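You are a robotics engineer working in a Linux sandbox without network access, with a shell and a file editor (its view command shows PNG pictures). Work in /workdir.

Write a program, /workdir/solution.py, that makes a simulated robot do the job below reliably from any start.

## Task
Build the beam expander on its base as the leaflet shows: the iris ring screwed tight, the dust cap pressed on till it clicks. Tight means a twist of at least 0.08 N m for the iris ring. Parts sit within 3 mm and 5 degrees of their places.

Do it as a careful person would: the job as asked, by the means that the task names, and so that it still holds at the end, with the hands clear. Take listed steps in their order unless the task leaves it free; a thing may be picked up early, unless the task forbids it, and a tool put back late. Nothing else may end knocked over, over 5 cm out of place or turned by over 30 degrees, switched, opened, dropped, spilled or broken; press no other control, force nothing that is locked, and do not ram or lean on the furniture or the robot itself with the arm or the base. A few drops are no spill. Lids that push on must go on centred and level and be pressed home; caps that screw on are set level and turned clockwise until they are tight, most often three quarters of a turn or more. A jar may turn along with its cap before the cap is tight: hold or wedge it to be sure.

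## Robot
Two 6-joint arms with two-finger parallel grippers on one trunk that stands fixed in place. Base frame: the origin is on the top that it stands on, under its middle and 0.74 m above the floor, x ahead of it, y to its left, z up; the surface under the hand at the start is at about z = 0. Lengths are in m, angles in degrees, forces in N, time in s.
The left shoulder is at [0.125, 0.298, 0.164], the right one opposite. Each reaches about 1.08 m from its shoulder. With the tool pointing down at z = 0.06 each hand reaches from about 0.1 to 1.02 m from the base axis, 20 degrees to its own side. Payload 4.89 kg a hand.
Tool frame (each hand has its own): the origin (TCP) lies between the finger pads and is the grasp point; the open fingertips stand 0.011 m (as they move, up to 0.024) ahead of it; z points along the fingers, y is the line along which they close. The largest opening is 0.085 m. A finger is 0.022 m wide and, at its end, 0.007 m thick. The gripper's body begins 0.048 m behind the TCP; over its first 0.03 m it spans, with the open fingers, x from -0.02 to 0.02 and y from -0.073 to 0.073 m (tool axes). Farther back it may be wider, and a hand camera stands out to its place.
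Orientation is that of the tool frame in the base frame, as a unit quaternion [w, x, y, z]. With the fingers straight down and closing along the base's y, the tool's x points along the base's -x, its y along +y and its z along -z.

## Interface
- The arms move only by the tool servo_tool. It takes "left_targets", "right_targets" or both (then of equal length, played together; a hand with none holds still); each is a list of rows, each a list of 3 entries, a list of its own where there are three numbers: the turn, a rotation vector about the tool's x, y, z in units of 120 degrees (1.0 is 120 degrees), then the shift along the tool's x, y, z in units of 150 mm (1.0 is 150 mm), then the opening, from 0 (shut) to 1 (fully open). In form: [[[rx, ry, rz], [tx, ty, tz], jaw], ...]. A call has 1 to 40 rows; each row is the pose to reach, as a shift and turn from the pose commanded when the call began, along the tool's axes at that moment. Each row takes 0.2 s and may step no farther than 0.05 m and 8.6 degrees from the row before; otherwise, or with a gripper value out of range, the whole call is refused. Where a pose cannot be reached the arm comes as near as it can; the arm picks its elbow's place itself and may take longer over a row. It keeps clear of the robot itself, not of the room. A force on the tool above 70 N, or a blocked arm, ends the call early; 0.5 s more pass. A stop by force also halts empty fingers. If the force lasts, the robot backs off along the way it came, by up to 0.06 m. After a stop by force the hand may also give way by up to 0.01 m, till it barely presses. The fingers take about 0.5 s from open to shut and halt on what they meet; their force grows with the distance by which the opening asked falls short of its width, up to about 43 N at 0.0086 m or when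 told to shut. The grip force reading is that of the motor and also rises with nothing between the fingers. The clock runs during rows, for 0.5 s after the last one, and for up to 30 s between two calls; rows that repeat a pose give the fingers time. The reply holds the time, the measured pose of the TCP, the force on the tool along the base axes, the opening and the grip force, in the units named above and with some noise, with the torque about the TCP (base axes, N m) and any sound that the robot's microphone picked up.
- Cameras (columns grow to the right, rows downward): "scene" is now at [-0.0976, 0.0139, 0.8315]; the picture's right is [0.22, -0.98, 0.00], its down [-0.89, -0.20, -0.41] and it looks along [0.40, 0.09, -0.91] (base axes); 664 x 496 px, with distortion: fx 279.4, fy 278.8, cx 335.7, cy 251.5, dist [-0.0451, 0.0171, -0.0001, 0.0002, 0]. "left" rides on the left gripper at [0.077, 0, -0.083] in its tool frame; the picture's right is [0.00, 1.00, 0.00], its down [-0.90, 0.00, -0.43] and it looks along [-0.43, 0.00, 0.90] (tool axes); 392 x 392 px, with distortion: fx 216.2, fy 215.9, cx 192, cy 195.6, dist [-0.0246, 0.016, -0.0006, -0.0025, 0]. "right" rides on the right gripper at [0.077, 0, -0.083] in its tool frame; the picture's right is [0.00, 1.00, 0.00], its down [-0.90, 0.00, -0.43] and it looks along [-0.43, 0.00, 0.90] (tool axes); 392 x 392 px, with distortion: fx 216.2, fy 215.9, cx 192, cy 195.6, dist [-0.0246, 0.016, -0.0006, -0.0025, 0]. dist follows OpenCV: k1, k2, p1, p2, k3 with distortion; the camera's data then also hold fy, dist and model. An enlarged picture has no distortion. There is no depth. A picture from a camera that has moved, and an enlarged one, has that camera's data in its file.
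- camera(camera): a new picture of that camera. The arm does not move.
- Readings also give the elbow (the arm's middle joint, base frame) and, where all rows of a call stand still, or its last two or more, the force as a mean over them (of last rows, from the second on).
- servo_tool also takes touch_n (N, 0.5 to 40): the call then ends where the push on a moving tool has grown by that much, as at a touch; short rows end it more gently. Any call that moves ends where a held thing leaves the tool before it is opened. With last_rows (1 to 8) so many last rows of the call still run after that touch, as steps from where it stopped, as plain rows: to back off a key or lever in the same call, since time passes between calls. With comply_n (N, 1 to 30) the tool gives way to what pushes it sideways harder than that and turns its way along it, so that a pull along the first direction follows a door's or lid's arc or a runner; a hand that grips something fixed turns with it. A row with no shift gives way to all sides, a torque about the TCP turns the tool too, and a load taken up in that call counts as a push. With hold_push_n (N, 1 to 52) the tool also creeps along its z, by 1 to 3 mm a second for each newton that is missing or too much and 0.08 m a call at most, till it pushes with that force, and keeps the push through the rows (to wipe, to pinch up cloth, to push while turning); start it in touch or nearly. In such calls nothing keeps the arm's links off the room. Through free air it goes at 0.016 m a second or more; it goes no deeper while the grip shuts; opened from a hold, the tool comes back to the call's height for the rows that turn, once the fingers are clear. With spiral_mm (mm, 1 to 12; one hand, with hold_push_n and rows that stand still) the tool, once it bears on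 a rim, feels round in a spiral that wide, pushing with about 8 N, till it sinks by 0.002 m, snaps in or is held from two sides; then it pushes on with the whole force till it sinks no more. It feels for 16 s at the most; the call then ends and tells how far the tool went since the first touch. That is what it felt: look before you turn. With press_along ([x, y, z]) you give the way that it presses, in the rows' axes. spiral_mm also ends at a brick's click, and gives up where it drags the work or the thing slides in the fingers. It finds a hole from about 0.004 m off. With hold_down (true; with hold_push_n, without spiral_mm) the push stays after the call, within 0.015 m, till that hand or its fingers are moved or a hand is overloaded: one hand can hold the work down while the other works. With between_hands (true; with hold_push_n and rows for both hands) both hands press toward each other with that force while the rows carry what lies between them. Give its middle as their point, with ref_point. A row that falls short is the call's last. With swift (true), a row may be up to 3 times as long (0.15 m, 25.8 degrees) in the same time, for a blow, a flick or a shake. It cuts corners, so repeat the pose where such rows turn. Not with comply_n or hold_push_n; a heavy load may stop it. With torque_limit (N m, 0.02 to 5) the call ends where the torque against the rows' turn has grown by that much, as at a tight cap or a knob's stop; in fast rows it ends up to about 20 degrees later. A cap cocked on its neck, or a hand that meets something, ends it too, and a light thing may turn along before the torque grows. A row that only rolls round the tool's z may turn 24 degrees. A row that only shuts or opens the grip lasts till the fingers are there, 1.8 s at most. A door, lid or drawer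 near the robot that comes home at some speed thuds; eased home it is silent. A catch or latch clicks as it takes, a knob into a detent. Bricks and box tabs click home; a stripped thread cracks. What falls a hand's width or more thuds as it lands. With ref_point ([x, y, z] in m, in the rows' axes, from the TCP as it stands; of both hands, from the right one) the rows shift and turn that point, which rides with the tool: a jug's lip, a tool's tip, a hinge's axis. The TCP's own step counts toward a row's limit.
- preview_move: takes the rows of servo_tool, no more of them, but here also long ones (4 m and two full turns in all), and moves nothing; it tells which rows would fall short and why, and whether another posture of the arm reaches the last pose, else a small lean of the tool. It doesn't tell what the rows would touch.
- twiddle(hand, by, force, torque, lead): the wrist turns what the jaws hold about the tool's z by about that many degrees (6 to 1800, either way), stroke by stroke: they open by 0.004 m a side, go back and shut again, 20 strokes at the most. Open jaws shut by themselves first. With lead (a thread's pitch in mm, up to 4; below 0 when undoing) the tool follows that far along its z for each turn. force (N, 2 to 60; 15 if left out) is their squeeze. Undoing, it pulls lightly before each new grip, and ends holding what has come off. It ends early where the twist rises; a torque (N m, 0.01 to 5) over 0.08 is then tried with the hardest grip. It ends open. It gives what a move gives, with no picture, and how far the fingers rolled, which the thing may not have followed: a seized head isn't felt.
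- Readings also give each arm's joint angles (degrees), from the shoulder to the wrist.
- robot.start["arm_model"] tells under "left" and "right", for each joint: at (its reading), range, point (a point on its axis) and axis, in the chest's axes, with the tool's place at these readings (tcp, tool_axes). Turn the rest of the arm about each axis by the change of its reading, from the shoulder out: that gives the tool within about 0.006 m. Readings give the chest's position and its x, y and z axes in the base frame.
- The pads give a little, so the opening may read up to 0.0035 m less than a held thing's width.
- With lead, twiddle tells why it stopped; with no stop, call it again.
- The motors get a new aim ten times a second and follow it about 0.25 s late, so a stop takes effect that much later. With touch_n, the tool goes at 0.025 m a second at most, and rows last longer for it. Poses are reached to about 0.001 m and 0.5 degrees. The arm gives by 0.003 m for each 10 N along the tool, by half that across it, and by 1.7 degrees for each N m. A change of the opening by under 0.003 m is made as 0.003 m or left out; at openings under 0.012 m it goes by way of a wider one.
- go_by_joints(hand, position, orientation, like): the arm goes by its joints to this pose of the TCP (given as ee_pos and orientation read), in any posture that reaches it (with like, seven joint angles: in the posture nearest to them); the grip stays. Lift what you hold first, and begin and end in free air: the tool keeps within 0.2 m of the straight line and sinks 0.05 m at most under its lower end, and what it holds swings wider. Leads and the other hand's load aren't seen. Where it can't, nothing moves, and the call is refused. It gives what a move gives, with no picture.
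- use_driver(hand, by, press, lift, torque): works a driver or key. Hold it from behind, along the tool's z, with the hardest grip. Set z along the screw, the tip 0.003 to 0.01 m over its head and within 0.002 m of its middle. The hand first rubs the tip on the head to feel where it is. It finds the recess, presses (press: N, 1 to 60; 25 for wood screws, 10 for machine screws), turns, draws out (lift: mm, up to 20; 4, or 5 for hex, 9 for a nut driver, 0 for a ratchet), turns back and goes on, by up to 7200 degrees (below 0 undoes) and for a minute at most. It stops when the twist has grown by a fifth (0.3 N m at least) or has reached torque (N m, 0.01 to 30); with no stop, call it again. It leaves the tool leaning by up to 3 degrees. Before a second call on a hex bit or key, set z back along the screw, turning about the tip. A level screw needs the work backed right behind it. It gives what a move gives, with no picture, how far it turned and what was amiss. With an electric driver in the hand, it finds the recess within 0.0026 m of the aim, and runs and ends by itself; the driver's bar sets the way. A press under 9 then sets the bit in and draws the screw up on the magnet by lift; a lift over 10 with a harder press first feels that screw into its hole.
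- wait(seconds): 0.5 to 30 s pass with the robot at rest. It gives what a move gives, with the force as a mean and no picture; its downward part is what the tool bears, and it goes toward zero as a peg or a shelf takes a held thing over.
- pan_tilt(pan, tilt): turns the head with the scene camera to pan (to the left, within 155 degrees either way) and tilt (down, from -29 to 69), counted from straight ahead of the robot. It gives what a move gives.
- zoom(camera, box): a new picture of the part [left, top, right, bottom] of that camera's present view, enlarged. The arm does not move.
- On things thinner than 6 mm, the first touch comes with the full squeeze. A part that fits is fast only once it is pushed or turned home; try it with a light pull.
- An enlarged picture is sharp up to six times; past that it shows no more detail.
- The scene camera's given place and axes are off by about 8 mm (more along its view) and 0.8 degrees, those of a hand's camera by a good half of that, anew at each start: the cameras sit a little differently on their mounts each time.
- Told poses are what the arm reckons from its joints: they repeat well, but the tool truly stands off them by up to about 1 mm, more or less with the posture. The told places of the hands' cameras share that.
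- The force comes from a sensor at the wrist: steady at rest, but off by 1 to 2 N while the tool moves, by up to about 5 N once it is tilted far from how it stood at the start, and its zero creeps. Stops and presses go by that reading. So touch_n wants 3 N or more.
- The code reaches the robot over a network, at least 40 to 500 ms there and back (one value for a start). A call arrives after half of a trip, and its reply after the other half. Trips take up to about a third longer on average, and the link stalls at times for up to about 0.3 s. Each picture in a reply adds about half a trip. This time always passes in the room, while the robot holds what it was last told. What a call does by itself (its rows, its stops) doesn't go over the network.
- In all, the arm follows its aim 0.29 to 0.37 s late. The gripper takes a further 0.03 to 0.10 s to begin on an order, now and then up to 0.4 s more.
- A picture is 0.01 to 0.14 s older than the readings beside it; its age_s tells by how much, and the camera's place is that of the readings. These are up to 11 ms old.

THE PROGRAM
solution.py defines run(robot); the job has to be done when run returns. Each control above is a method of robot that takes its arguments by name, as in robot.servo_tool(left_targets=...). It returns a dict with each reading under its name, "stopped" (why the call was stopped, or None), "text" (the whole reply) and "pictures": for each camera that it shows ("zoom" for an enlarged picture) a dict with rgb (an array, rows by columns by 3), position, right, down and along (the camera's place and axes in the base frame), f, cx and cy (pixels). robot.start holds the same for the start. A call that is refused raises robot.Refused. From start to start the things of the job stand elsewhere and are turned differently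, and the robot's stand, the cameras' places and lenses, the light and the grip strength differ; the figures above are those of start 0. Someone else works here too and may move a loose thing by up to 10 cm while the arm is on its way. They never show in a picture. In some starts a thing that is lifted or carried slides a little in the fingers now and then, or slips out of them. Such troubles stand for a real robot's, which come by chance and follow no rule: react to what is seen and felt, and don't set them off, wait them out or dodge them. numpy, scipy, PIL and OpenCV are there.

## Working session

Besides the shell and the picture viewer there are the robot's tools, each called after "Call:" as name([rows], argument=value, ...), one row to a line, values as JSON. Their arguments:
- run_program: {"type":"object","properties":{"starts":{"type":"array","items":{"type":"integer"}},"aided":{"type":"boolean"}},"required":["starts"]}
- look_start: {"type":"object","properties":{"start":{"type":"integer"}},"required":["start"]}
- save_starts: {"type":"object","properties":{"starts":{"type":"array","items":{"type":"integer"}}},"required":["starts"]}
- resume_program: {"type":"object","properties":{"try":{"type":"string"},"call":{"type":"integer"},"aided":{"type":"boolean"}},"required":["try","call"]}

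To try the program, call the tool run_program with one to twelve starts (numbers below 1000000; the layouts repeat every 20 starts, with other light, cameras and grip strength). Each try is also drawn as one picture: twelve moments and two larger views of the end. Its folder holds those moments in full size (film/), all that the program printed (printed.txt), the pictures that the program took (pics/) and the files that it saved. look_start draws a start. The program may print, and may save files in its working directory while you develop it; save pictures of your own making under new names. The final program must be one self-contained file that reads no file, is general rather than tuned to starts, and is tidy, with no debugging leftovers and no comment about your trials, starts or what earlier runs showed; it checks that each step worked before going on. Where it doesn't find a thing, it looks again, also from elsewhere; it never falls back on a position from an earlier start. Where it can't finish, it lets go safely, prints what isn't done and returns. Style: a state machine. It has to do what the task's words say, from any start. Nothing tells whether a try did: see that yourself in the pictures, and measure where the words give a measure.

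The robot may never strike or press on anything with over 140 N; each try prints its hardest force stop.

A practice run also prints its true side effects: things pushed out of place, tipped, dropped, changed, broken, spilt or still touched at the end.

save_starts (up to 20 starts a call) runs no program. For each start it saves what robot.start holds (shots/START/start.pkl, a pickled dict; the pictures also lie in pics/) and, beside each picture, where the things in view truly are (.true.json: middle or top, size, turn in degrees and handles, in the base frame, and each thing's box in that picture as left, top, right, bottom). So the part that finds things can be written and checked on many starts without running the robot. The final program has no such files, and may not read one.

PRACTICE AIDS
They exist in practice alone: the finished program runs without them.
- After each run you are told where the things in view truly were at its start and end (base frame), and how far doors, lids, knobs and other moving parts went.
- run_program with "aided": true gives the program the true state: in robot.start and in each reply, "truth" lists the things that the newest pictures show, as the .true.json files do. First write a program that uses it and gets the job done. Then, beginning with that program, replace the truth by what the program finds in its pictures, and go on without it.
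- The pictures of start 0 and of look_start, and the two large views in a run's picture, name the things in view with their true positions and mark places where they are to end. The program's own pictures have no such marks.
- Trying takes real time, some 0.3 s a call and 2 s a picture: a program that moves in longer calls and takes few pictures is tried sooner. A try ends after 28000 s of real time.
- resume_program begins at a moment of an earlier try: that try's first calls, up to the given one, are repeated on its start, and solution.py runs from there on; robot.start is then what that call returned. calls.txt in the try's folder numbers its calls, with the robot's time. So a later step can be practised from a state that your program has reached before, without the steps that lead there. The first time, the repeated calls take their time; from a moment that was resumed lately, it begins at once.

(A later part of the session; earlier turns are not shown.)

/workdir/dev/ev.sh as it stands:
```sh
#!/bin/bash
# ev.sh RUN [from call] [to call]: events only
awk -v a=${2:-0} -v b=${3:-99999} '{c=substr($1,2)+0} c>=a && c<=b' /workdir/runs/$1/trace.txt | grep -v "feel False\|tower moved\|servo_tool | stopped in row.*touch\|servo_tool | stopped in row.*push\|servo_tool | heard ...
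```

Call:
run_program(starts=[48,50,51,52], aided=true)

```text
start 48: the program ran to its end; ended at 1712 s after 832 calls; force stops 0; side effects: none; picture: runs/040_start48/film.png
truly, at the start (base frame, m): fibre port base middle [0.305, 0.08, 0.027], turned -90.0 degrees; cage rod middle [0.377, 0.346, 0.067], turned -61.0 degrees; cage rod middle [0.393, 0.316, 0.067], turned -61.0 degrees; cage rod middle [0.409, 0.286, 0.067], turned -61.0 degrees; cage rod middle [0.426, 0.256, 0.067], turned -61.0 degrees; green lens cell middle [0.229, -0.019, 0.007], turned -114.0 degrees; short lens tube middle [0.173, 0.237, 0.008], turned 173.0 degrees; red cage plate middle [0.378, 0.451, 0.006], turned -113.0 degrees; gold waveplate cell middle [0.321, -0.067, 0.007], turned -157.0 degrees; long lens tube middle [0.415, 0.062, 0.015], turned -141.0 degrees; blue cage plate middle [0.398, -0.048, 0.006], turned -156.0 degrees; purple lens cell middle [0.285, 0.174, 0.007], turned -155.0 degrees; short lens tube middle [0.255, -0.164, 0.008], turned -110.0 degrees; silver end plate middle [0.302, 0.272, 0.01], turned 151.0 degrees; iris ring middle [0.316, -0.237, 0.011], turned 66.0 degrees; dust cap middle [0.152, 0.051, 0.007], turned -130.0 degrees
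truly, at the end (base frame, m): fibre port base middle [0.305, 0.08, 0.027], turned -90.0 degrees; cage rod middle [0.29, 0.095, 0.089], turned 119.0 degrees; cage rod middle [0.32, 0.095, 0.089], turned 1.0 degrees; cage rod middle [0.32, 0.065, 0.089], turned -45.0 degrees; cage rod middle [0.42, -0.285, 0.003], turned 30.0 degrees; green lens cell middle [0.305, 0.08, 0.056], turned -114.0 degrees; short lens tube middle [0.173, 0.237, 0.008], turned 173.0 degrees; red cage plate middle [0.378, 0.451, 0.006], turned -113.0 degrees; gold waveplate cell middle [0.321, -0.067, 0.007], turned -157.0 degrees; long lens tube middle [0.415, 0.062, 0.015], turned -141.0 degrees; blue cage plate middle [0.398, -0.048, 0.006], turned -156.0 degrees; purple lens cell middle [0.285, 0.174, 0.007], turned -155.0 degrees; short lens tube middle [0.305, 0.081, 0.062], turned -95.0 degrees; silver end plate middle [0.302, 0.272, 0.01], turned 151.0 degrees; iris ring middle [0.316, -0.237, 0.011], turned 66.0 degrees; dust cap middle [0.152, 0.051, 0.007], turned -130.0 degrees
the cage rod was let fall
the cage rod was let fall
the cage rod was let fall
the cage rod was let fall
the cage rod does not go in
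the cage rod is not seen in the fingers
the cage rod does not go in
the cage rod is not seen in the fingers
the cage rod slipped out of the fingers
the cage rod slipped out of the fingers
not done: cage rod
not done: red cage plate
not done: gold waveplate cell
not done: long lens tube
not done: blue cage plate
not done: purple lens cell
not done: short lens tube
not done: silver end plate
not done: iris ring
not done: dust cap
calls 832 looks 166 MB 505 cpu 404

start 50: the program ran to its end; ended at 1695 s after 744 calls; force stops 0; side effects: none; picture: runs/040_start50/film.png
truly, at the start (base frame, m): fibre port base middle [0.242, 0.084, 0.027], turned -176.0 degrees; cage rod middle [0.403, 0.193, 0.067], turned -115.0 degrees; cage rod middle [0.388, 0.162, 0.067], turned -115.0 degrees; cage rod middle [0.374, 0.131, 0.067], turned -115.0 degrees; cage rod middle [0.359, 0.1, 0.067], turned -115.0 degrees; green lens cell middle [0.386, -0.253, 0.007], turned -140.0 degrees; short lens tube middle [0.364, 0.012, 0.008], turned -102.0 degrees; red cage plate middle [0.124, -0.074, 0.006], turned 81.0 degrees; gold waveplate cell middle [0.312, -0.242, 0.007], turned -105.0 degrees; long lens tube middle [0.306, -0.126, 0.015], turned -177.0 degrees; blue cage plate middle [0.332, -0.434, 0.006], turned 163.0 degrees; purple lens cell middle [0.374, -0.152, 0.007], turned 14.0 degrees; short lens tube middle [0.135, -0.151, 0.008], turned -54.0 degrees; silver end plate middle [0.214, 0.207, 0.01], turned -116.0 degrees; iris ring middle [0.344, -0.323, 0.011], turned 50.0 degrees; dust cap middle [0.256, -0.157, 0.007], turned -103.0 degrees
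truly, at the end (base frame, m): fibre port base middle [0.242, 0.084, 0.027], turned -176.0 degrees; cage rod middle [0.258, 0.07, 0.089], turned 79.0 degrees; cage rod middle [0.228, 0.068, 0.089], turned -116.0 degrees; cage rod middle [0.436, 0.299, 0.003], turned -90.0 degrees; cage rod middle [0.255, 0.1, 0.089], turned -101.0 degrees; green lens cell middle [0.242, 0.084, 0.056], turned -92.0 degrees; short lens tube middle [0.242, 0.084, 0.062], turned -128.0 degrees; red cage plate middle [0.124, -0.074, 0.006], turned 81.0 degrees; gold waveplate cell middle [0.312, -0.242, 0.007], turned -105.0 degrees; long lens tube middle [0.306, -0.126, 0.015], turned -177.0 degrees; blue cage plate middle [0.332, -0.434, 0.006], turned 163.0 degrees; purple lens cell middle [0.374, -0.152, 0.007], turned 14.0 degrees; short lens tube middle [0.174, -0.094, 0.008], turned -55.0 degrees; silver end plate middle [0.214, 0.207, 0.01], turned -116.0 degrees; iris ring middle [0.344, -0.323, 0.011], turned 50.0 degrees; dust cap middle [0.256, -0.157, 0.007], turned -103.0 degrees
the short lens tube is not where it was
the cage rod was let fall
the cage rod would not stay there
the cage rod would not stay there
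the cage rod is not where it was
the cage rod slipped out of the fingers
not done: cage rod
not done: red cage plate
not done: gold waveplate cell
not done: long lens tube
not done: blue cage plate
not done: purple lens cell
not done: short lens tube
not done: silver end plate
not done: iris ring
not done: dust cap
calls 744 looks 158 MB 476 cpu 551

start 51: the program ran to its end; ended at 3695 s after 1308 calls; force stops 0; side effects: none; picture: runs/040_start51/film.png
truly, at the start (base frame, m): fibre port base middle [0.226, -0.186, 0.027], turned 174.0 degrees; cage rod middle [0.437, 0.165, 0.067], turned -92.0 degrees; cage rod middle [0.436, 0.131, 0.067], turned -92.0 degrees; cage rod middle [0.434, 0.097, 0.067], turned -92.0 degrees; cage rod middle [0.433, 0.063, 0.067], turned -92.0 degrees; green lens cell middle [0.261, 0.172, 0.007], turned -93.0 degrees; short lens tube middle [0.252, 0.025, 0.008], turned 150.0 degrees; red cage plate middle [0.262, 0.332, 0.006], turned 78.0 degrees; gold waveplate cell middle [0.398, 0.011, 0.007], turned -66.0 degrees; long lens tube middle [0.378, -0.195, 0.015], turned 36.0 degrees; blue cage plate middle [0.183, -0.009, 0.006], turned -15.0 degrees; purple lens cell middle [0.089, -0.174, 0.007], turned -139.0 degrees; short lens tube middle [0.381, 0.216, 0.008], turned -77.0 degrees; silver end plate middle [0.292, -0.08, 0.01], turned -138.0 degrees; dust cap middle [0.384, -0.343, 0.007], turned 60.0 degrees; expander leaflet middle [0.591, 0.023, 0.133], turned -92.0 degrees
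truly, at the end (base frame, m): fibre port base middle [0.226, -0.186, 0.027], turned 174.0 degrees; cage rod middle [0.295, -0.163, 0.003], turned -168.0 degrees; cage rod middle [0.21, -0.199, 0.089], turned -112.0 degrees; cage rod middle [0.24, -0.203, 0.089], turned 113.0 degrees; cage rod middle [0.281, -0.15, 0.017], turned -24.0 degrees; green lens cell middle [0.226, -0.186, 0.056], turned -129.0 degrees; short lens tube middle [0.226, -0.187, 0.062], turned 127.0 degrees; red cage plate middle [0.262, 0.332, 0.006], turned 78.0 degrees; gold waveplate cell middle [0.398, 0.011, 0.007], turned -66.0 degrees; long lens tube middle [0.378, -0.195, 0.015], turned 36.0 degrees; blue cage plate middle [0.183, -0.009, 0.006], turned -15.0 degrees; purple lens cell middle [0.089, -0.174, 0.007], turned -139.0 degrees; short lens tube middle [0.381, 0.216, 0.008], turned -77.0 degrees; silver end plate middle [0.293, -0.08, 0.01], turned -136.0 degrees; iris ring middle [0.224, -0.447, 0.011], turned 174.0 degrees; dust cap middle [0.384, -0.343, 0.007], turned 60.0 degrees
the short lens tube is not where it was
the cage rod was let fall
the cage rod was let fall
the cage rod was let fall
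the cage rod is nowhere to be seen
the cage rod is nowhere to be seen
the cage rod is nowhere to be seen
the cage rod is nowhere to be seen
the cage rod is nowhere to be seen
the cage rod is nowhere to be seen
the cage rod is nowhere to be seen
the cage rod is nowhere to be seen
the cage rod is nowhere to be seen
the cage rod is nowhere to be seen
the cage rod is nowhere to be seen
the cage rod is nowhere to be seen
the cage rod is nowhere to be seen
not done: cage rod
not done: cage rod
not done: red cage plate
not done: gold waveplate cell
not done: long lens tube
not done: blue cage plate
not done: purple lens cell
not done: short lens tube
not done: silver end plate
not done: iris ring
not done: dust cap
calls 1308 looks 333 MB 566 cpu 442

start 52: the program ran to its end; ended at 1014 s after 452 calls; force stops 0; side effects: none; picture: runs/040_start52/film.png
truly, at the start (base frame, m): fibre port base middle [0.159, 0.119, 0.027], turned -38.0 degrees; cage rod middle [0.396, 0.13, 0.067], turned -96.0 degrees; cage rod middle [0.393, 0.097, 0.067], turned -96.0 degrees; cage rod middle [0.39, 0.063, 0.067], turned -96.0 degrees; cage rod middle [0.386, 0.029, 0.067], turned -96.0 degrees; green lens cell middle [0.296, -0.391, 0.007], turned 144.0 degrees; short lens tube middle [0.194, -0.054, 0.008], turned -114.0 degrees; red cage plate middle [0.19, 0.247, 0.006], turned -164.0 degrees; gold waveplate cell middle [0.353, -0.198, 0.007], turned -153.0 degrees; long lens tube middle [0.411, -0.16, 0.015], turned 15.0 degrees; blue cage plate middle [0.382, -0.264, 0.006], turned 99.0 degrees; purple lens cell middle [0.511, -0.207, 0.007], turned -158.0 degrees; short lens tube middle [0.35, -0.048, 0.008], turned 74.0 degrees; silver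 end plate middle [0.336, 0.352, 0.01], turned 91.0 degrees; iris ring middle [0.336, -0.127, 0.011], turned -145.0 degrees; dust cap middle [0.249, -0.061, 0.007], turned -174.0 degrees
truly, at the end (base frame, m): fibre port base middle [0.16, 0.119, 0.027], turned -38.0 degrees; cage rod middle [0.181, 0.122, 0.089], turned -98.0 degrees; cage rod middle [0.162, 0.098, 0.089], turned -158.0 degrees; cage rod middle [0.139, 0.117, 0.089], turned -126.0 degrees; green lens cell middle [0.16, 0.12, 0.056], turned 107.0 degrees; short lens tube middle [0.16, 0.119, 0.062], turned -122.0 degrees; red cage plate middle [0.19, 0.247, 0.006], turned -164.0 degrees; gold waveplate cell middle [0.353, -0.198, 0.007], turned -153.0 degrees; long lens tube middle [0.411, -0.16, 0.015], turned 15.0 degrees; blue cage plate middle [0.382, -0.264, 0.006], turned 99.0 degrees; purple lens cell middle [0.511, -0.207, 0.007], turned -158.0 degrees; short lens tube middle [0.35, -0.048, 0.008], turned 74.0 degrees; iris ring middle [0.336, -0.127, 0.011], turned -145.0 degrees; dust cap middle [0.249, -0.061, 0.007], turned -174.0 degrees; rod stand middle [0.392, 0.08, 0.013], turned -97.0 degrees
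the cage rod was let fall
the cage rod was let fall
the cage rod was let fall
the cage rod is not where it was
the cage rod is not where it was
the cage rod is not where it was
the cage rod would not stay there
the cage rod would not stay there
the cage rod is not where it was
the cage rod is not where it was
the cage rod is not where it was
the cage rod is not where it was
calls 452 looks 106 MB 453 cpu 131
```

```bash
cd /workdir/dev; ./ev.sh 040_start48 290 9999 "foot moved" | cut -c1-150 | head -120
```

```text
[292] INJECT carry part at [313.24 -50.41 185.01]
[292] TROUBLE Dropped('the cage rod was let fall') at [341. 6.3 206.1]
[314] truth [[290, 95, 89, 0], [320, 95, 89, 0], [320, 65, 89, 0], [345, 1, 3, 90]]
[314] loose.. missing [] strays []
[314] move left [345.77 -1.42 3. ] pitch 90 yaw -124 tilt 0 90 seat cpu 0.2
[323] feel True to goal [-1.07 -1.62 2.88] F [ 0.8 -0.6 1.7]
[329] load moved [0. 0.3 0.91] [ 0. -0. -0.] mid in tool [ 3.01 0.3 21.91]
[333] feel True to goal [-0.07 -0.01 5.98] F [ 0.9 -0.3 4.1]
[334] load moved [-0. 1.17 5.88] [0. 0. 0.] mid in tool [ 8.89 1.48 21.89]
[336] load moved [ 0. -0.01 0.33] [0. 0. 0.] mid in tool [ 9.22 1.47 21.89]
[337] feel True to goal [ 0.6 0.01 27.09] F [2.1 0. 1.2]
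[338] load moved [0. 0.01 0.38] [-0. -0. 0.] mid in tool [ 9.6 1.48 21.88]
[340] load moved [ 0.02 -1.31 -8.62] [ 0. 0. -0.] mid in tool [ 0.99 0.13 21.92]
[341] feel True to goal [-0.42 1.59 30.86] F [1.2 0.5 2.5]
[342] load moved [ 0. 0.06 -0.01] [-0. 0. 0.] mid in tool [ 0.98 0.2 21.92]
[344] load moved [-0.01 -1.46 7.73] [-0. -0. 0.] mid in tool [ 8.71 -1.26 21.82]
[345] feel True to goal [-0.74 -1.35 38.97] F [ 0.3 -1.3 2.2]
[346] load moved [-0. -1.45 1.38] [-0. -0. -0.] mid in tool [10.09 -2.71 21.81]
[348] load moved [-0. -0.8 -0.16] [-0. -0. -0.] mid in tool [ 9.93 -3.51 21.82]
[349] feel True to goal [-2.31 1.07 41.29] F [-0.1 0. 3.1]
[350] load moved [ 0. -1.32 -0.15] [-0. 0. -0.] mid in tool [ 9.77 -4.83 21.82]
[352] load moved [ 0.03 0.5 -10.51] [-0. 0. -0.] mid in tool [-0.74 -4.32 21.92]
[353] feel True to goal [-0.67 0.29 30.63] F [ 0.5 -0.9 3.3]
[354] load moved [-0. 0.06 0.06] [0. 0. 0.] mid in tool [-0.67 -4.26 21.93]
[356] load moved [ 0. 0.06 -0.14] [ 0. -0. 0.] mid in tool [-0.81 -4.19 21.93]
[357] feel True to goal [-0. 0.02 31.06] F [-0.3 -0.5 3.2]
[358] load moved [-0. 0.1 1.24] [ 0. 0. -0.] mid in tool [ 0.43 -4.09 21.92]
[360] load moved [-0. -0.11 -0.21] [ 0. 0. -0.] mid in tool [ 0.22 -4.2 21.92]
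[361] feel True to goal [ 0.17 0.59 31.69] F [ 0.5 -0.7 3.9]
[362] load moved [ 0. -0.07 4.82] [-0. -0. 0.] mid in tool [ 5.04 -4.27 21.92]
[364] load moved [ 0. -0.5 4.59] [ 0. 0. -0.] mid in tool [ 9.62 -4.78 21.91]
[364] TROUBLE Trouble('the cage rod does not go in') at [292.8 42.8 120.2]
[370] TROUBLE Unseen('the cage rod is not seen in the fingers') at [303.2 78.3 226. ]
[372] PUT_BACK 5 cage rod left
[375] feel True to goal [ 0.13 -0.22 4.08] F [ 0.4 -1. 1. ]
[397] truth [[290, 95, 89, 0], [320, 95, 89, 0], [320, 65, 89, 0], [345, 1, 3, 90]]
[397] loose.. missing [] strays []
[397] move left [346.72 -0.66 3. ] pitch 90 yaw -124 tilt 0 90 seat cpu 0.2
[406] feel True to goal [-0.92 0.58 2.81] F [ 0.2 -0.9 1.4]
[412] load moved [-0. -1.16 3.26] [ 0. -0. -0.] mid in tool [ 3.33 -1.15 21.65]
[415] feel True to goal [-1.01 -0.34 35.96] F [-0.2 -0.8 1.8]
[416] load moved [-0. -0.06 4.84] [-0. -0. -0.] mid in tool [ 8.17 -1.22 21.66]
[418] load moved [ 0. -0.1 -0.17] [-0. 0. -0.] mid in tool [ 8. -1.31 21.66]
[419] feel True to goal [-0.07 0.08 41.43] F [-0.2 -1. 3.2]
[420] load moved [0. 0.02 0.08] [ 0. -0. -0.] mid in tool [ 8.08 -1.29 21.66]
[422] load moved [ 0. 0.01 -0.12] [ 0. -0. 0.] mid in tool [ 7.96 -1.28 21.66]
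[423] feel True to goal [ 0.47 1.48 42.69] F [ 0.5 -0.4 3.9]
[424] load moved [ 0.01 -1.93 -10.43] [ 0. 0. -0.] mid in tool [-2.47 -3.2 21.7 ]
[426] load moved [-0. -0.78 1.79] [-0. 0. -0.] mid in tool [-0.68 -3.97 21.69]
[427] feel True to goal [-0.15 0.31 33.85] F [ 0.3 -0.2 3.6]
[428] load moved [-0. 0.31 -1.61] [-0. 0. -0.] mid in tool [-2.29 -3.66 21.68]
[430] load moved [-0. 0.15 -0.17] [0. 0. 0.] mid in tool [-2.45 -3.51 21.68]
[431] feel True to goal [-0.2 -0.49 32.18] F [0.5 0.8 2.4]
[432] load moved [ 0. -0.78 0.12] [-0. 0. -0.] mid in tool [-2.33 -4.29 21.68]
[434] load moved [0. 0.01 1.71] [ 0. 0. -0.] mid in tool [-0.63 -4.28 21.67]
[435] feel True to goal [ 0.09 0.19 33.61] F [ 0.6 -0.5 3.1]
[436] load moved [-0. 0.76 -1.66] [-0. -0. -0.] mid in tool [-2.29 -3.52 21.66]
[438] load moved [-0. 0.39 -0.11] [ 0. -0. 0.] mid in tool [-2.39 -3.13 21.66]
[439] feel True to goal [ 0.07 0.49 32.14] F [ 0.2 -0.6 3.6]
[440] load moved [ 0. -0.26 1.62] [ 0. -0. -0.] mid in tool [-0.78 -3.39 21.66]
[442] load moved [ 0. -0.21 -1.58] [-0. -0. -0.] mid in tool [-2.36 -3.59 21.66]
[443] feel True to goal [-0.13 -0.21 32.07] F [ 0. -0.2 2.9]
[444] load moved [0. 1.82 0.28] [0. 0. 0.] mid in tool [-2.08 -1.77 21.66]
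[446] load moved [-0. -1.39 -0.06] [ 0. 0. -0.] mid in tool [-2.14 -3.16 21.66]
[446] TROUBLE Trouble('the cage rod does not go in') at [291.6 42.2 122.9]
[452] TROUBLE Unseen('the cage rod is not seen in the fingers') at [302.5 79.1 237.4]
[454] PUT_BACK 5 cage rod left
[457] feel True to goal [-0.02 -0.22 4.31] F [ 0.9 -0.5 2.5]
[479] truth [[290, 95, 89, 0], [320, 95, 89, 0], [320, 65, 89, 0], [345, 0, 3, 90]]
[479] loose.. missing [] strays []
[479] move left [346.04 -1.75 3. ] pitch 90 yaw -123 tilt 0 0 RELAY cpu 0.2
[488] feel True to goal [-0.17 0.19 2.88] F [-0.8 -0.6 1.5]
[490] PUT_DOWN 5 cage rod left
[492] load moved [0.27 0.41 1.14] [0.03 2.22 0.87] mid in tool [-0.37 -0.55 17.99]
[494] feel True to goal [-0.01 -0.13 9.34] F [ 0.6 -0.7 0.7]
[496] move left [ 420. -225. 3.] pitch 90 yaw -139 tilt 0 0 RELAY cpu 0.2
[504] feel True to goal [-0.25 0.35 2.8 ] F [ 1. -0.3 1.5]
[506] PUT_DOWN 5 cage rod left
[508] load moved [0.15 0.28 1.02] [-0.01 1.26 -0.53] mid in tool [-0.24 0.85 19.16]
[510] feel True to goal [-0.31 -0.35 7.15] F [ 0.2 -0.6 2. ]
[512] move left [ 405. -180. 3.] pitch 90 yaw 20 tilt 0 0 RELAY cpu 0.2
[520] feel True to goal [0.26 0.19 2.97] F [ 0.6 -0.2 1.5]
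[522] PUT_DOWN 5 cage rod left
[524] load moved [0.28 0.28 0.33] [-0. -0.45 0.22] mid in tool [-0.07 0.04 21.63]
[526] feel True to goal [-0.57 -0.31 4.57] F [ 0.2 -0.5 3.4]
[528] move left [ 405. -180. 3.] pitch 90 yaw -20 tilt 0 0 RELAY cpu 0.2
[535] feel True to goal [-0.16 0.39 2.66] F [ 0.8 -0.1 2.4]
[537] PUT_DOWN 5 cage rod left
[539] load moved [-0.15 0.32 0.31] [-0. -0.98 0.06] mid in tool [-0.28 0.25 22.34]
[541] feel True to goal [-0.04 0.06 4.06] F [-0.1 -0.3 2.6]
[543] move left [ 405. -180. 3.] pitch 90 yaw -60 tilt 0 0 RELAY cpu 0.2
[550] feel True to goal [-0.19 -0.42 2.6 ] F [ 0.4 -0.3 1.4]
[552] PUT_DOWN 5 cage rod left
[554] load moved [-0.1 0.18 0.48] [ 0. -1.4 -0.06] mid in tool [ 0.22 0.24 22.5 ]
[556] feel True to goal [0.72 0.13 4.02] F [ 0.6 -1. 1.7]
[558] move left [ 450. -285. 3.] pitch 90 yaw -60 tilt 0 0 RELAY cpu 0.2
[565] feel True to goal [-0.32 -0.29 3.1 ] F [ 0.7 -0.4 1.7]
[567] PUT_DOWN 5 cage rod left
[571] feel True to goal [ 0.63 -0.59 4.83] F [ 0.4 -0.5 1.5]
[573] move left [ 405. -195. 3.] pitch 90 yaw 20 tilt 0 0 RELAY cpu 0.1
[580] feel True to goal [ 0.32 -0.19 2.78] F [ 0.7 -0.6 2. ]
[582] PUT_DOWN 5 cage rod left
[584] load moved [ 0.08 -0.29 0.57] [-0.01 -0.07 -1.04] mid in tool [ 0.14 0.84 21.04]
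[586] feel True to goal [0.35 0.02 5.36] F [ 0.3 -0.1 1.5]
[588] move left [ 450. -225. 3.] pitch 90 yaw -81 tilt 0 0 RELAY cpu 0.2
[595] feel True to goal [-0.1 -0.47 2.94] F [ 0.7 -0.4 1.6]
[597] PUT_DOWN 5 cage rod left
[599] load moved [0.03 0.09 0.45] [ 0.01 -2.22 -0.26] mid in tool [ 0.29 0.38 23.53]
[601] feel True to goal [ 0.19 -0.49 3.1 ] F [ 0.5 -0.7 2.1]
[603] move left [ 450. -285. 3.] pitch 90 yaw -40 tilt 0 0 RELAY cpu 0.2
[610] feel True to goal [-0.64 0.47 3.01] F [ 0.6 -0.4 1.7]
[612] PUT_DOWN 5 cage rod left
[616] feel True to goal [ 0.18 -0.2 4.82] F [ 0.6 -0.6 1.9]
[618] move left [ 435. -195. 3.] pitch 90 yaw -60 tilt 0 0 RELAY cpu 0.1
[625] feel True to goal [-0.08 0.01 2.99] F [ 0.6 -0.4 1.1]
[627] PUT_DOWN 5 cage rod left
[629] load moved [-0.23 -0.26 0.43] [ 0.02 -1.85 -1.05] mid in tool [ 0.1 0.89 23.03]
[631] feel True to goal [0.31 0.32 3.58] F [ 1.1 -0.6 2.4]
[633] move left [ 435. -255. 3.] pitch 90 yaw -81 tilt 0 0 RELAY cpu 0.2
[640] feel True to goal [-0.09 -0.38 2.93] F [ 1. -1.5 1.8]
```

```bash
cd /workdir/dev; ./ev.sh 040_start50 130 9999 "foot moved\|load moved\|feel True\|seated 0.[89]" | cut -c1-150 | head -70; echo == 52;  ./ev.sh 040_start52 100 9999 "foot moved\|load moved\|seated 0.[89]" | cut -c1-150 | head -80
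```

```text
[131] move right [374.72 131.17 66.5 ] pitch 0 yaw 49 tilt 0 0 seat cpu 4.2
[142] INJECT carry part at [320.6 99.16 173.09]
[142] TROUBLE Dropped('the cage rod was let fall') at [320.9 98.9 294.7]
[161] truth [[403, 193, 67, 0], [228, 68, 89, 0], [404, 76, 19, 105], [359, 100, 67, 0]]
[161] loose.. missing ['cage rod'] strays [('cage', 418, 64, 1372)]
[161] INSPECT 3 cage rod right
[165] seated 0.02 {'ROD': 0.02}
[165] SEARCH 3 cage rod right
[167] loose.. missing ['cage rod'] strays [('cage', 412, 64, 1430)]
[167] RESCUE 3 cage rod right
[169] INSPECT 3 cage rod right
[171] seated 0.02 {'ROD': 0.03}
[171] SEARCH 3 cage rod right
[173] loose.. missing ['cage rod'] strays [('cage', 413, 63, 1438)]
[173] RESCUE 3 cage rod right
[189] rescued right [403.05 76.52 24.12] yaw -50 tilt 0 w 5.5
[189] PUT_DOWN 3 cage rod right
[193] TROUBLE Trouble('the cage rod would not stay there') at [344.3 -33.8 27.1]
[195] PUT_DOWN 3 cage rod right
[199] TROUBLE Trouble('the cage rod would not stay there') at [343.9 -35.3 27.7]
[201] PUT_BACK 3 cage rod right
[223] truth [[403, 193, 67, 0], [228, 68, 89, 0], [405, 76, 19, 105], [359, 100, 67, 0]]
[223] loose.. missing ['cage rod'] strays [('cage', 419, 65, 1365)]
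[223] INSPECT 3 cage rod right
[227] seated 0.02 {'ROD': 0.02}
[227] SEARCH 3 cage rod left
[229] loose.. missing ['cage rod'] strays [('cage', 414, 64, 1477)]
[229] RESCUE 3 cage rod left
[231] move left [404. 192.51 66.5 ] pitch 0 yaw -11 tilt 0 0 seat cpu 4.5
[256] move left [360.05 100.46 66.5 ] pitch 0 yaw -101 tilt 0 0 seat cpu 2.8
[280] move left [373.95 131.16 66.5 ] pitch 0 yaw -25 tilt 0 0 seat cpu 1.4
[286] SEARCH 5 cage rod left
[288] loose.. missing ['cage rod'] strays [('cage', 413, 63, 1484)]
[288] RESCUE 5 cage rod left
[301] rescued left [409.54 69.95 26.35] yaw -50 tilt -20 w 5.5
[301] PUT_DOWN 5 cage rod left
[307] move left [435. 300. 3.] pitch 90 yaw -60 tilt 0 0 RELAY cpu 0.2
[316] PUT_DOWN 5 cage rod left
[322] move left [435. 300. 3.] pitch 90 yaw 1 tilt 0 0 RELAY cpu 0.2
[331] PUT_DOWN 5 cage rod left
[337] move left [435. 300. 3.] pitch 90 yaw 1 tilt 0 0 RELAY cpu 0.2
[346] PUT_DOWN 5 cage rod left
[352] move left [435. 300. 3.] pitch 90 yaw 2 tilt 0 0 RELAY cpu 0.2
[361] PUT_DOWN 5 cage rod left
[367] move left [435. 300. 3.] pitch 90 yaw 1 tilt 0 0 RELAY cpu 0.2
[376] PUT_DOWN 5 cage rod left
[382] move left [435. 300. 3.] pitch 90 yaw 2 tilt 0 0 RELAY cpu 0.2
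[391] PUT_DOWN 5 cage rod left
[397] move left [435. 300. 3.] pitch 90 yaw 2 tilt 0 0 RELAY cpu 0.2
[406] PUT_DOWN 5 cage rod left
[412] move left [435. 300. 3.] pitch 90 yaw 1 tilt 0 0 RELAY cpu 0.2
[421] PUT_DOWN 5 cage rod left
[427] move left [435. 300. 3.] pitch 90 yaw 1 tilt 0 0 RELAY cpu 0.2
[436] PUT_DOWN 5 cage rod left
[442] move left [435. 300. 3.] pitch 90 yaw 0 tilt 0 0 RELAY cpu 0.2
[451] PUT_DOWN 5 cage rod left
[457] move left [435. 300. 3.] pitch 90 yaw 2 tilt 0 0 RELAY cpu 0.2
[466] PUT_DOWN 5 cage rod left
[472] move left [435. 300. 3.] pitch 90 yaw 1 tilt 0 0 RELAY cpu 0.2
[481] PUT_DOWN 5 cage rod left
[487] move left [435. 300. 3.] pitch 90 yaw 1 tilt 0 0 RELAY cpu 0.2
[496] PUT_DOWN 5 cage rod left
[502] move left [435. 300. 3.] pitch 90 yaw 1 tilt 0 0 RELAY cpu 0.2
[511] PUT_DOWN 5 cage rod left
[517] move left [435. 300. 3.] pitch 90 yaw 2 tilt 0 0 RELAY cpu 0.2
[526] PUT_DOWN 5 cage rod left
[532] move left [435. 300. 3.] pitch 90 yaw 2 tilt 0 0 RELAY cpu 0.2
[541] PUT_DOWN 5 cage rod left
[547] move left [435. 300. 3.] pitch 90 yaw 2 tilt 0 0 RELAY cpu 0.2
[556] servo_tool | stopped in row 6 (left hand): the held thing left the tool; the commanded pose is now the measured one
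== 52
[100] feel True to goal [-0.01 -0.08 4.01] F [0.1 0.4 0.7]
[104] move left [385.06 30.62 66.5 ] pitch 0 yaw -80 tilt 0 0 seat cpu 4.1
[113] INJECT pick part at [386.05 28.61 48.7 ]
[113] TROUBLE Dropped('the cage rod was let fall') at [386.1 29.1 170.3]
[132] truth [[396, 130, 67, 0], [393, 97, 67, 0], [389, 63, 67, 0], [387, 29, 67, 1]]
[132] loose.. missing [] strays []
[132] move right [394.6 132.16 66.5 ] pitch 0 yaw 69 tilt 0 0 seat cpu 4.2
[153] feel True to goal [-0. -0.2 4.45] F [ 0.2 -0.3 0.8]
[157] move right [391.34 98.31 66.5 ] pitch 0 yaw 69 tilt 0 0 seat cpu 3.2
[167] INJECT carry part at [295.04 105.39 44.73]
[167] TROUBLE Dropped('the cage rod was let fall') at [294.8 106. 165.7]
[186] truth [[181, 122, 89, 0], [267, 120, 10, 83], [390, 63, 67, 0], [386, 29, 67, 0]]
[186] loose.. missing ['cage rod'] strays [('cage', 285, 119, 1195)]
[186] INSPECT 3 cage rod right
[190] seated 0.25 {'ROD': 0.3}
[190] SEARCH 3 cage rod left
[192] loose.. missing ['cage rod'] strays [('cage', 275, 119, 1778)]
[192] RESCUE 3 cage rod left
[194] move left [384.77 30.61 66.5 ] pitch 0 yaw -81 tilt 0 0 seat cpu 3.1
[214] feel True to goal [-0.24 -0.58 4.44] F [-1.2 -0.8 0.2]
[218] move left [388.54 64.4 66.5 ] pitch 0 yaw -81 tilt 0 0 seat cpu 2.2
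[227] INJECT pick part at [389.53 62.89 48.67]
[227] TROUBLE Dropped('the cage rod was let fall') at [389.2 62.8 169.8]
[246] truth [[181, 122, 89, 0], [267, 120, 10, 83], [390, 63, 67, 0], [157, 140, 89, 0]]
[246] loose.. missing ['cage rod'] strays [('cage', 286, 119, 1183)]
[246] INSPECT 4 cage rod left
[250] seated 0.0 {'ROD': 0.22}
[250] SEARCH 4 cage rod left
[252] loose.. missing ['cage rod'] strays [('cage', 275, 119, 1750)]
[252] RESCUE 4 cage rod left
[254] move left [388.25 64.44 66.5 ] pitch 0 yaw -97 tilt 0 0 seat cpu 2.2
[274] feel True to goal [0.24 0. 4.28] F [-0.3 -0.7 1. ]
[278] move left [393.61 96.2 66.5 ] pitch 0 yaw -22 tilt 15 15 seat cpu 1.1
[284] SEARCH 5 cage rod left
[286] loose.. missing [] strays []
[286] move left [294.65 118.19 3. ] pitch 90 yaw -186 tilt 0 90 seat cpu 0.2
[288] SEARCH 5 cage rod left
[290] loose.. missing ['cage rod'] strays [('cage', 276, 119, 1740)]
[290] RESCUE 5 cage rod left
[292] move left [397.62 129.95 66.5 ] pitch 0 yaw -22 tilt 15 15 seat cpu 1.0
[294] SEARCH 5 cage rod left
[296] loose.. missing ['cage rod'] strays [('cage', 303, 116, 834)]
[296] RESCUE 5 cage rod left
[300] feel True to goal [0.49 0.28 2.1 ] F [-0.5 -0.7 1. ]
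[310] rescued left [313.19 114.26 24.09] yaw -10 tilt 0 w 5.7
[310] PUT_DOWN 5 cage rod left
[314] TROUBLE Trouble('the cage rod would not stay there') at [398.1 253.6 26.1]
[316] PUT_DOWN 5 cage rod left
[320] TROUBLE Trouble('the cage rod would not stay there') at [398.9 239.6 26. ]
[322] PUT_BACK 5 cage rod left
[325] feel True to goal [0.51 0.34 5.11] F [-1.3 -0.7 0.7]
[344] truth [[181, 122, 89, 0], [268, 123, 10, 83], [139, 117, 89, 0], [157, 140, 89, 0]]
[344] loose.. missing ['cage rod'] strays [('cage', 287, 119, 1195)]
[344] INSPECT 5 cage rod left
[348] seated 0.01 {'ROD': 0.01}
[348] SEARCH 5 cage rod left
[350] loose.. missing ['cage rod'] strays [('cage', 273, 122, 1857)]
[350] RESCUE 5 cage rod left
[354] feel True to goal [-0.31 0.56 2.02] F [-0.7 -1.5 1.9]
[365] rescued left [281.16 119.49 26.4 ] yaw -20 tilt 20 w 5.7
[365] PUT_DOWN 5 cage rod left
[369] feel True to goal [ 0.66 -0.38 8.85] F [ 0.1 -1.4 1.8]
[371] move left [360. 240. 3.] pitch 90 yaw 21 tilt 0 90 seat cpu 0.2
[377] SEARCH 5 cage rod left
[379] loose.. missing [] strays []
[379] move left [393.66 96.45 66.5 ] pitch 0 yaw -52 tilt 15 15 seat cpu 1.2
[381] SEARCH 5 cage rod left
[385] loose.. missing [] strays []
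[385] move left [389.47 62.55 66.5 ] pitch 0 yaw -52 tilt 15 15 seat cpu 1.2
[391] SEARCH 5 cage rod left
[403] loose.. missing ['cage rod'] strays [('cage', 389, 344, 918)]
[403] RESCUE 5 cage rod left
[407] feel True to goal [ 0.33 -0.11 2. ] F [-0.6 -1. 0.7]
[417] rescued left [390.93 345.15 24.25] yaw 10 tilt 0 w 5.7
[417] PUT_DOWN 5 cage rod left
[421] feel True to goal [0.14 0.1 5.1 ] F [-0.7 -0.7 1. ]
[423] move left [360. 240. 3.] pitch 90 yaw 0 tilt 0 90 seat cpu 0.2
[425] SEARCH 5 cage rod left
[427] loose.. missing [] strays []
[427] move left [328.33 239.95 3. ] pitch 90 yaw 0 tilt 0 90 seat cpu 0.2
```

```bash
cd /workdir; ls; ls dev; wc -l dev/p*.py; cat dev/mk.sh; ls runs | tail -20
```

```text
dev
pics
runs
shots
solution.py
start0
c1.py
c2.py
c3.py
c4.py
dbg.py
e1.py
e2.py
e3.py
e4.py
e5.py
e6.py
e7.py
e8.py
ed.py
ev.sh
f1.py
f2.py
f3.py
inj.py
k1.py
k2.py
lib0.py
m1.py
meas0.py
mk.sh
mont.py
off.py
old
p00_head.py
p10_geom.py
p20_shapes.py
p30_vision.py
p35_kit.py
p36_survey.py
p40_arm.py
p50_bench.py
p60_calib.py
p70_handling.py
p80_machine.py
plan_test.py
pt2.py
q1.py
q2.py
q3.py
q4.py
q5.py
r.py
s1.py
s2.py
s3.py
s4.py
s5.py
s6.py
s7.py
t1.py
t10.py
t11.py
t2.py
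t3.py
t4.py
t5.py
t6.py
t7.py
t8.py
t9.py
tail_dbg.py
tr.sh
u1.py
v.py
w1.py
w2.py
w3.py
w4.py
x1.py
x2.py
x3.py
x4.py
x5.py
x6.py
x7.py
y1.py
y2.py
y3.py
y4.py
y5.py
z1.py
    19 dev/p00_head.py
    98 dev/p10_geom.py
   198 dev/p20_shapes.py
   184 dev/p30_vision.py
    87 dev/p35_kit.py
   196 dev/p36_survey.py
   275 dev/p40_arm.py
   248 dev/p50_bench.py
    59 dev/p60_calib.py
   274 dev/p70_handling.py
   405 dev/p80_machine.py
    54 dev/plan_test.py
    15 dev/pt2.py
  2112 total
#!/bin/bash
# mk.sh extra files...   -> solution.py = p*.py + debug tail + extras
cd /workdir/dev; cat p[0-9]*.py tail_dbg.py "$@" > ../solution.py; python3 -m pyflakes ../solution.py 2>/dev/null | head; python3 -c "import ast;ast.parse(open('/workdir/solution.py').read())"
033_start28
033_start29
033_start3
033_start30
035_start25
036_start40
036_start41
036_start42
036_start46
037_start43
037_start44
038_start41
039_start47
039_start48
039_start49
039_start50
040_start48
040_start50
040_start51
040_start52
```

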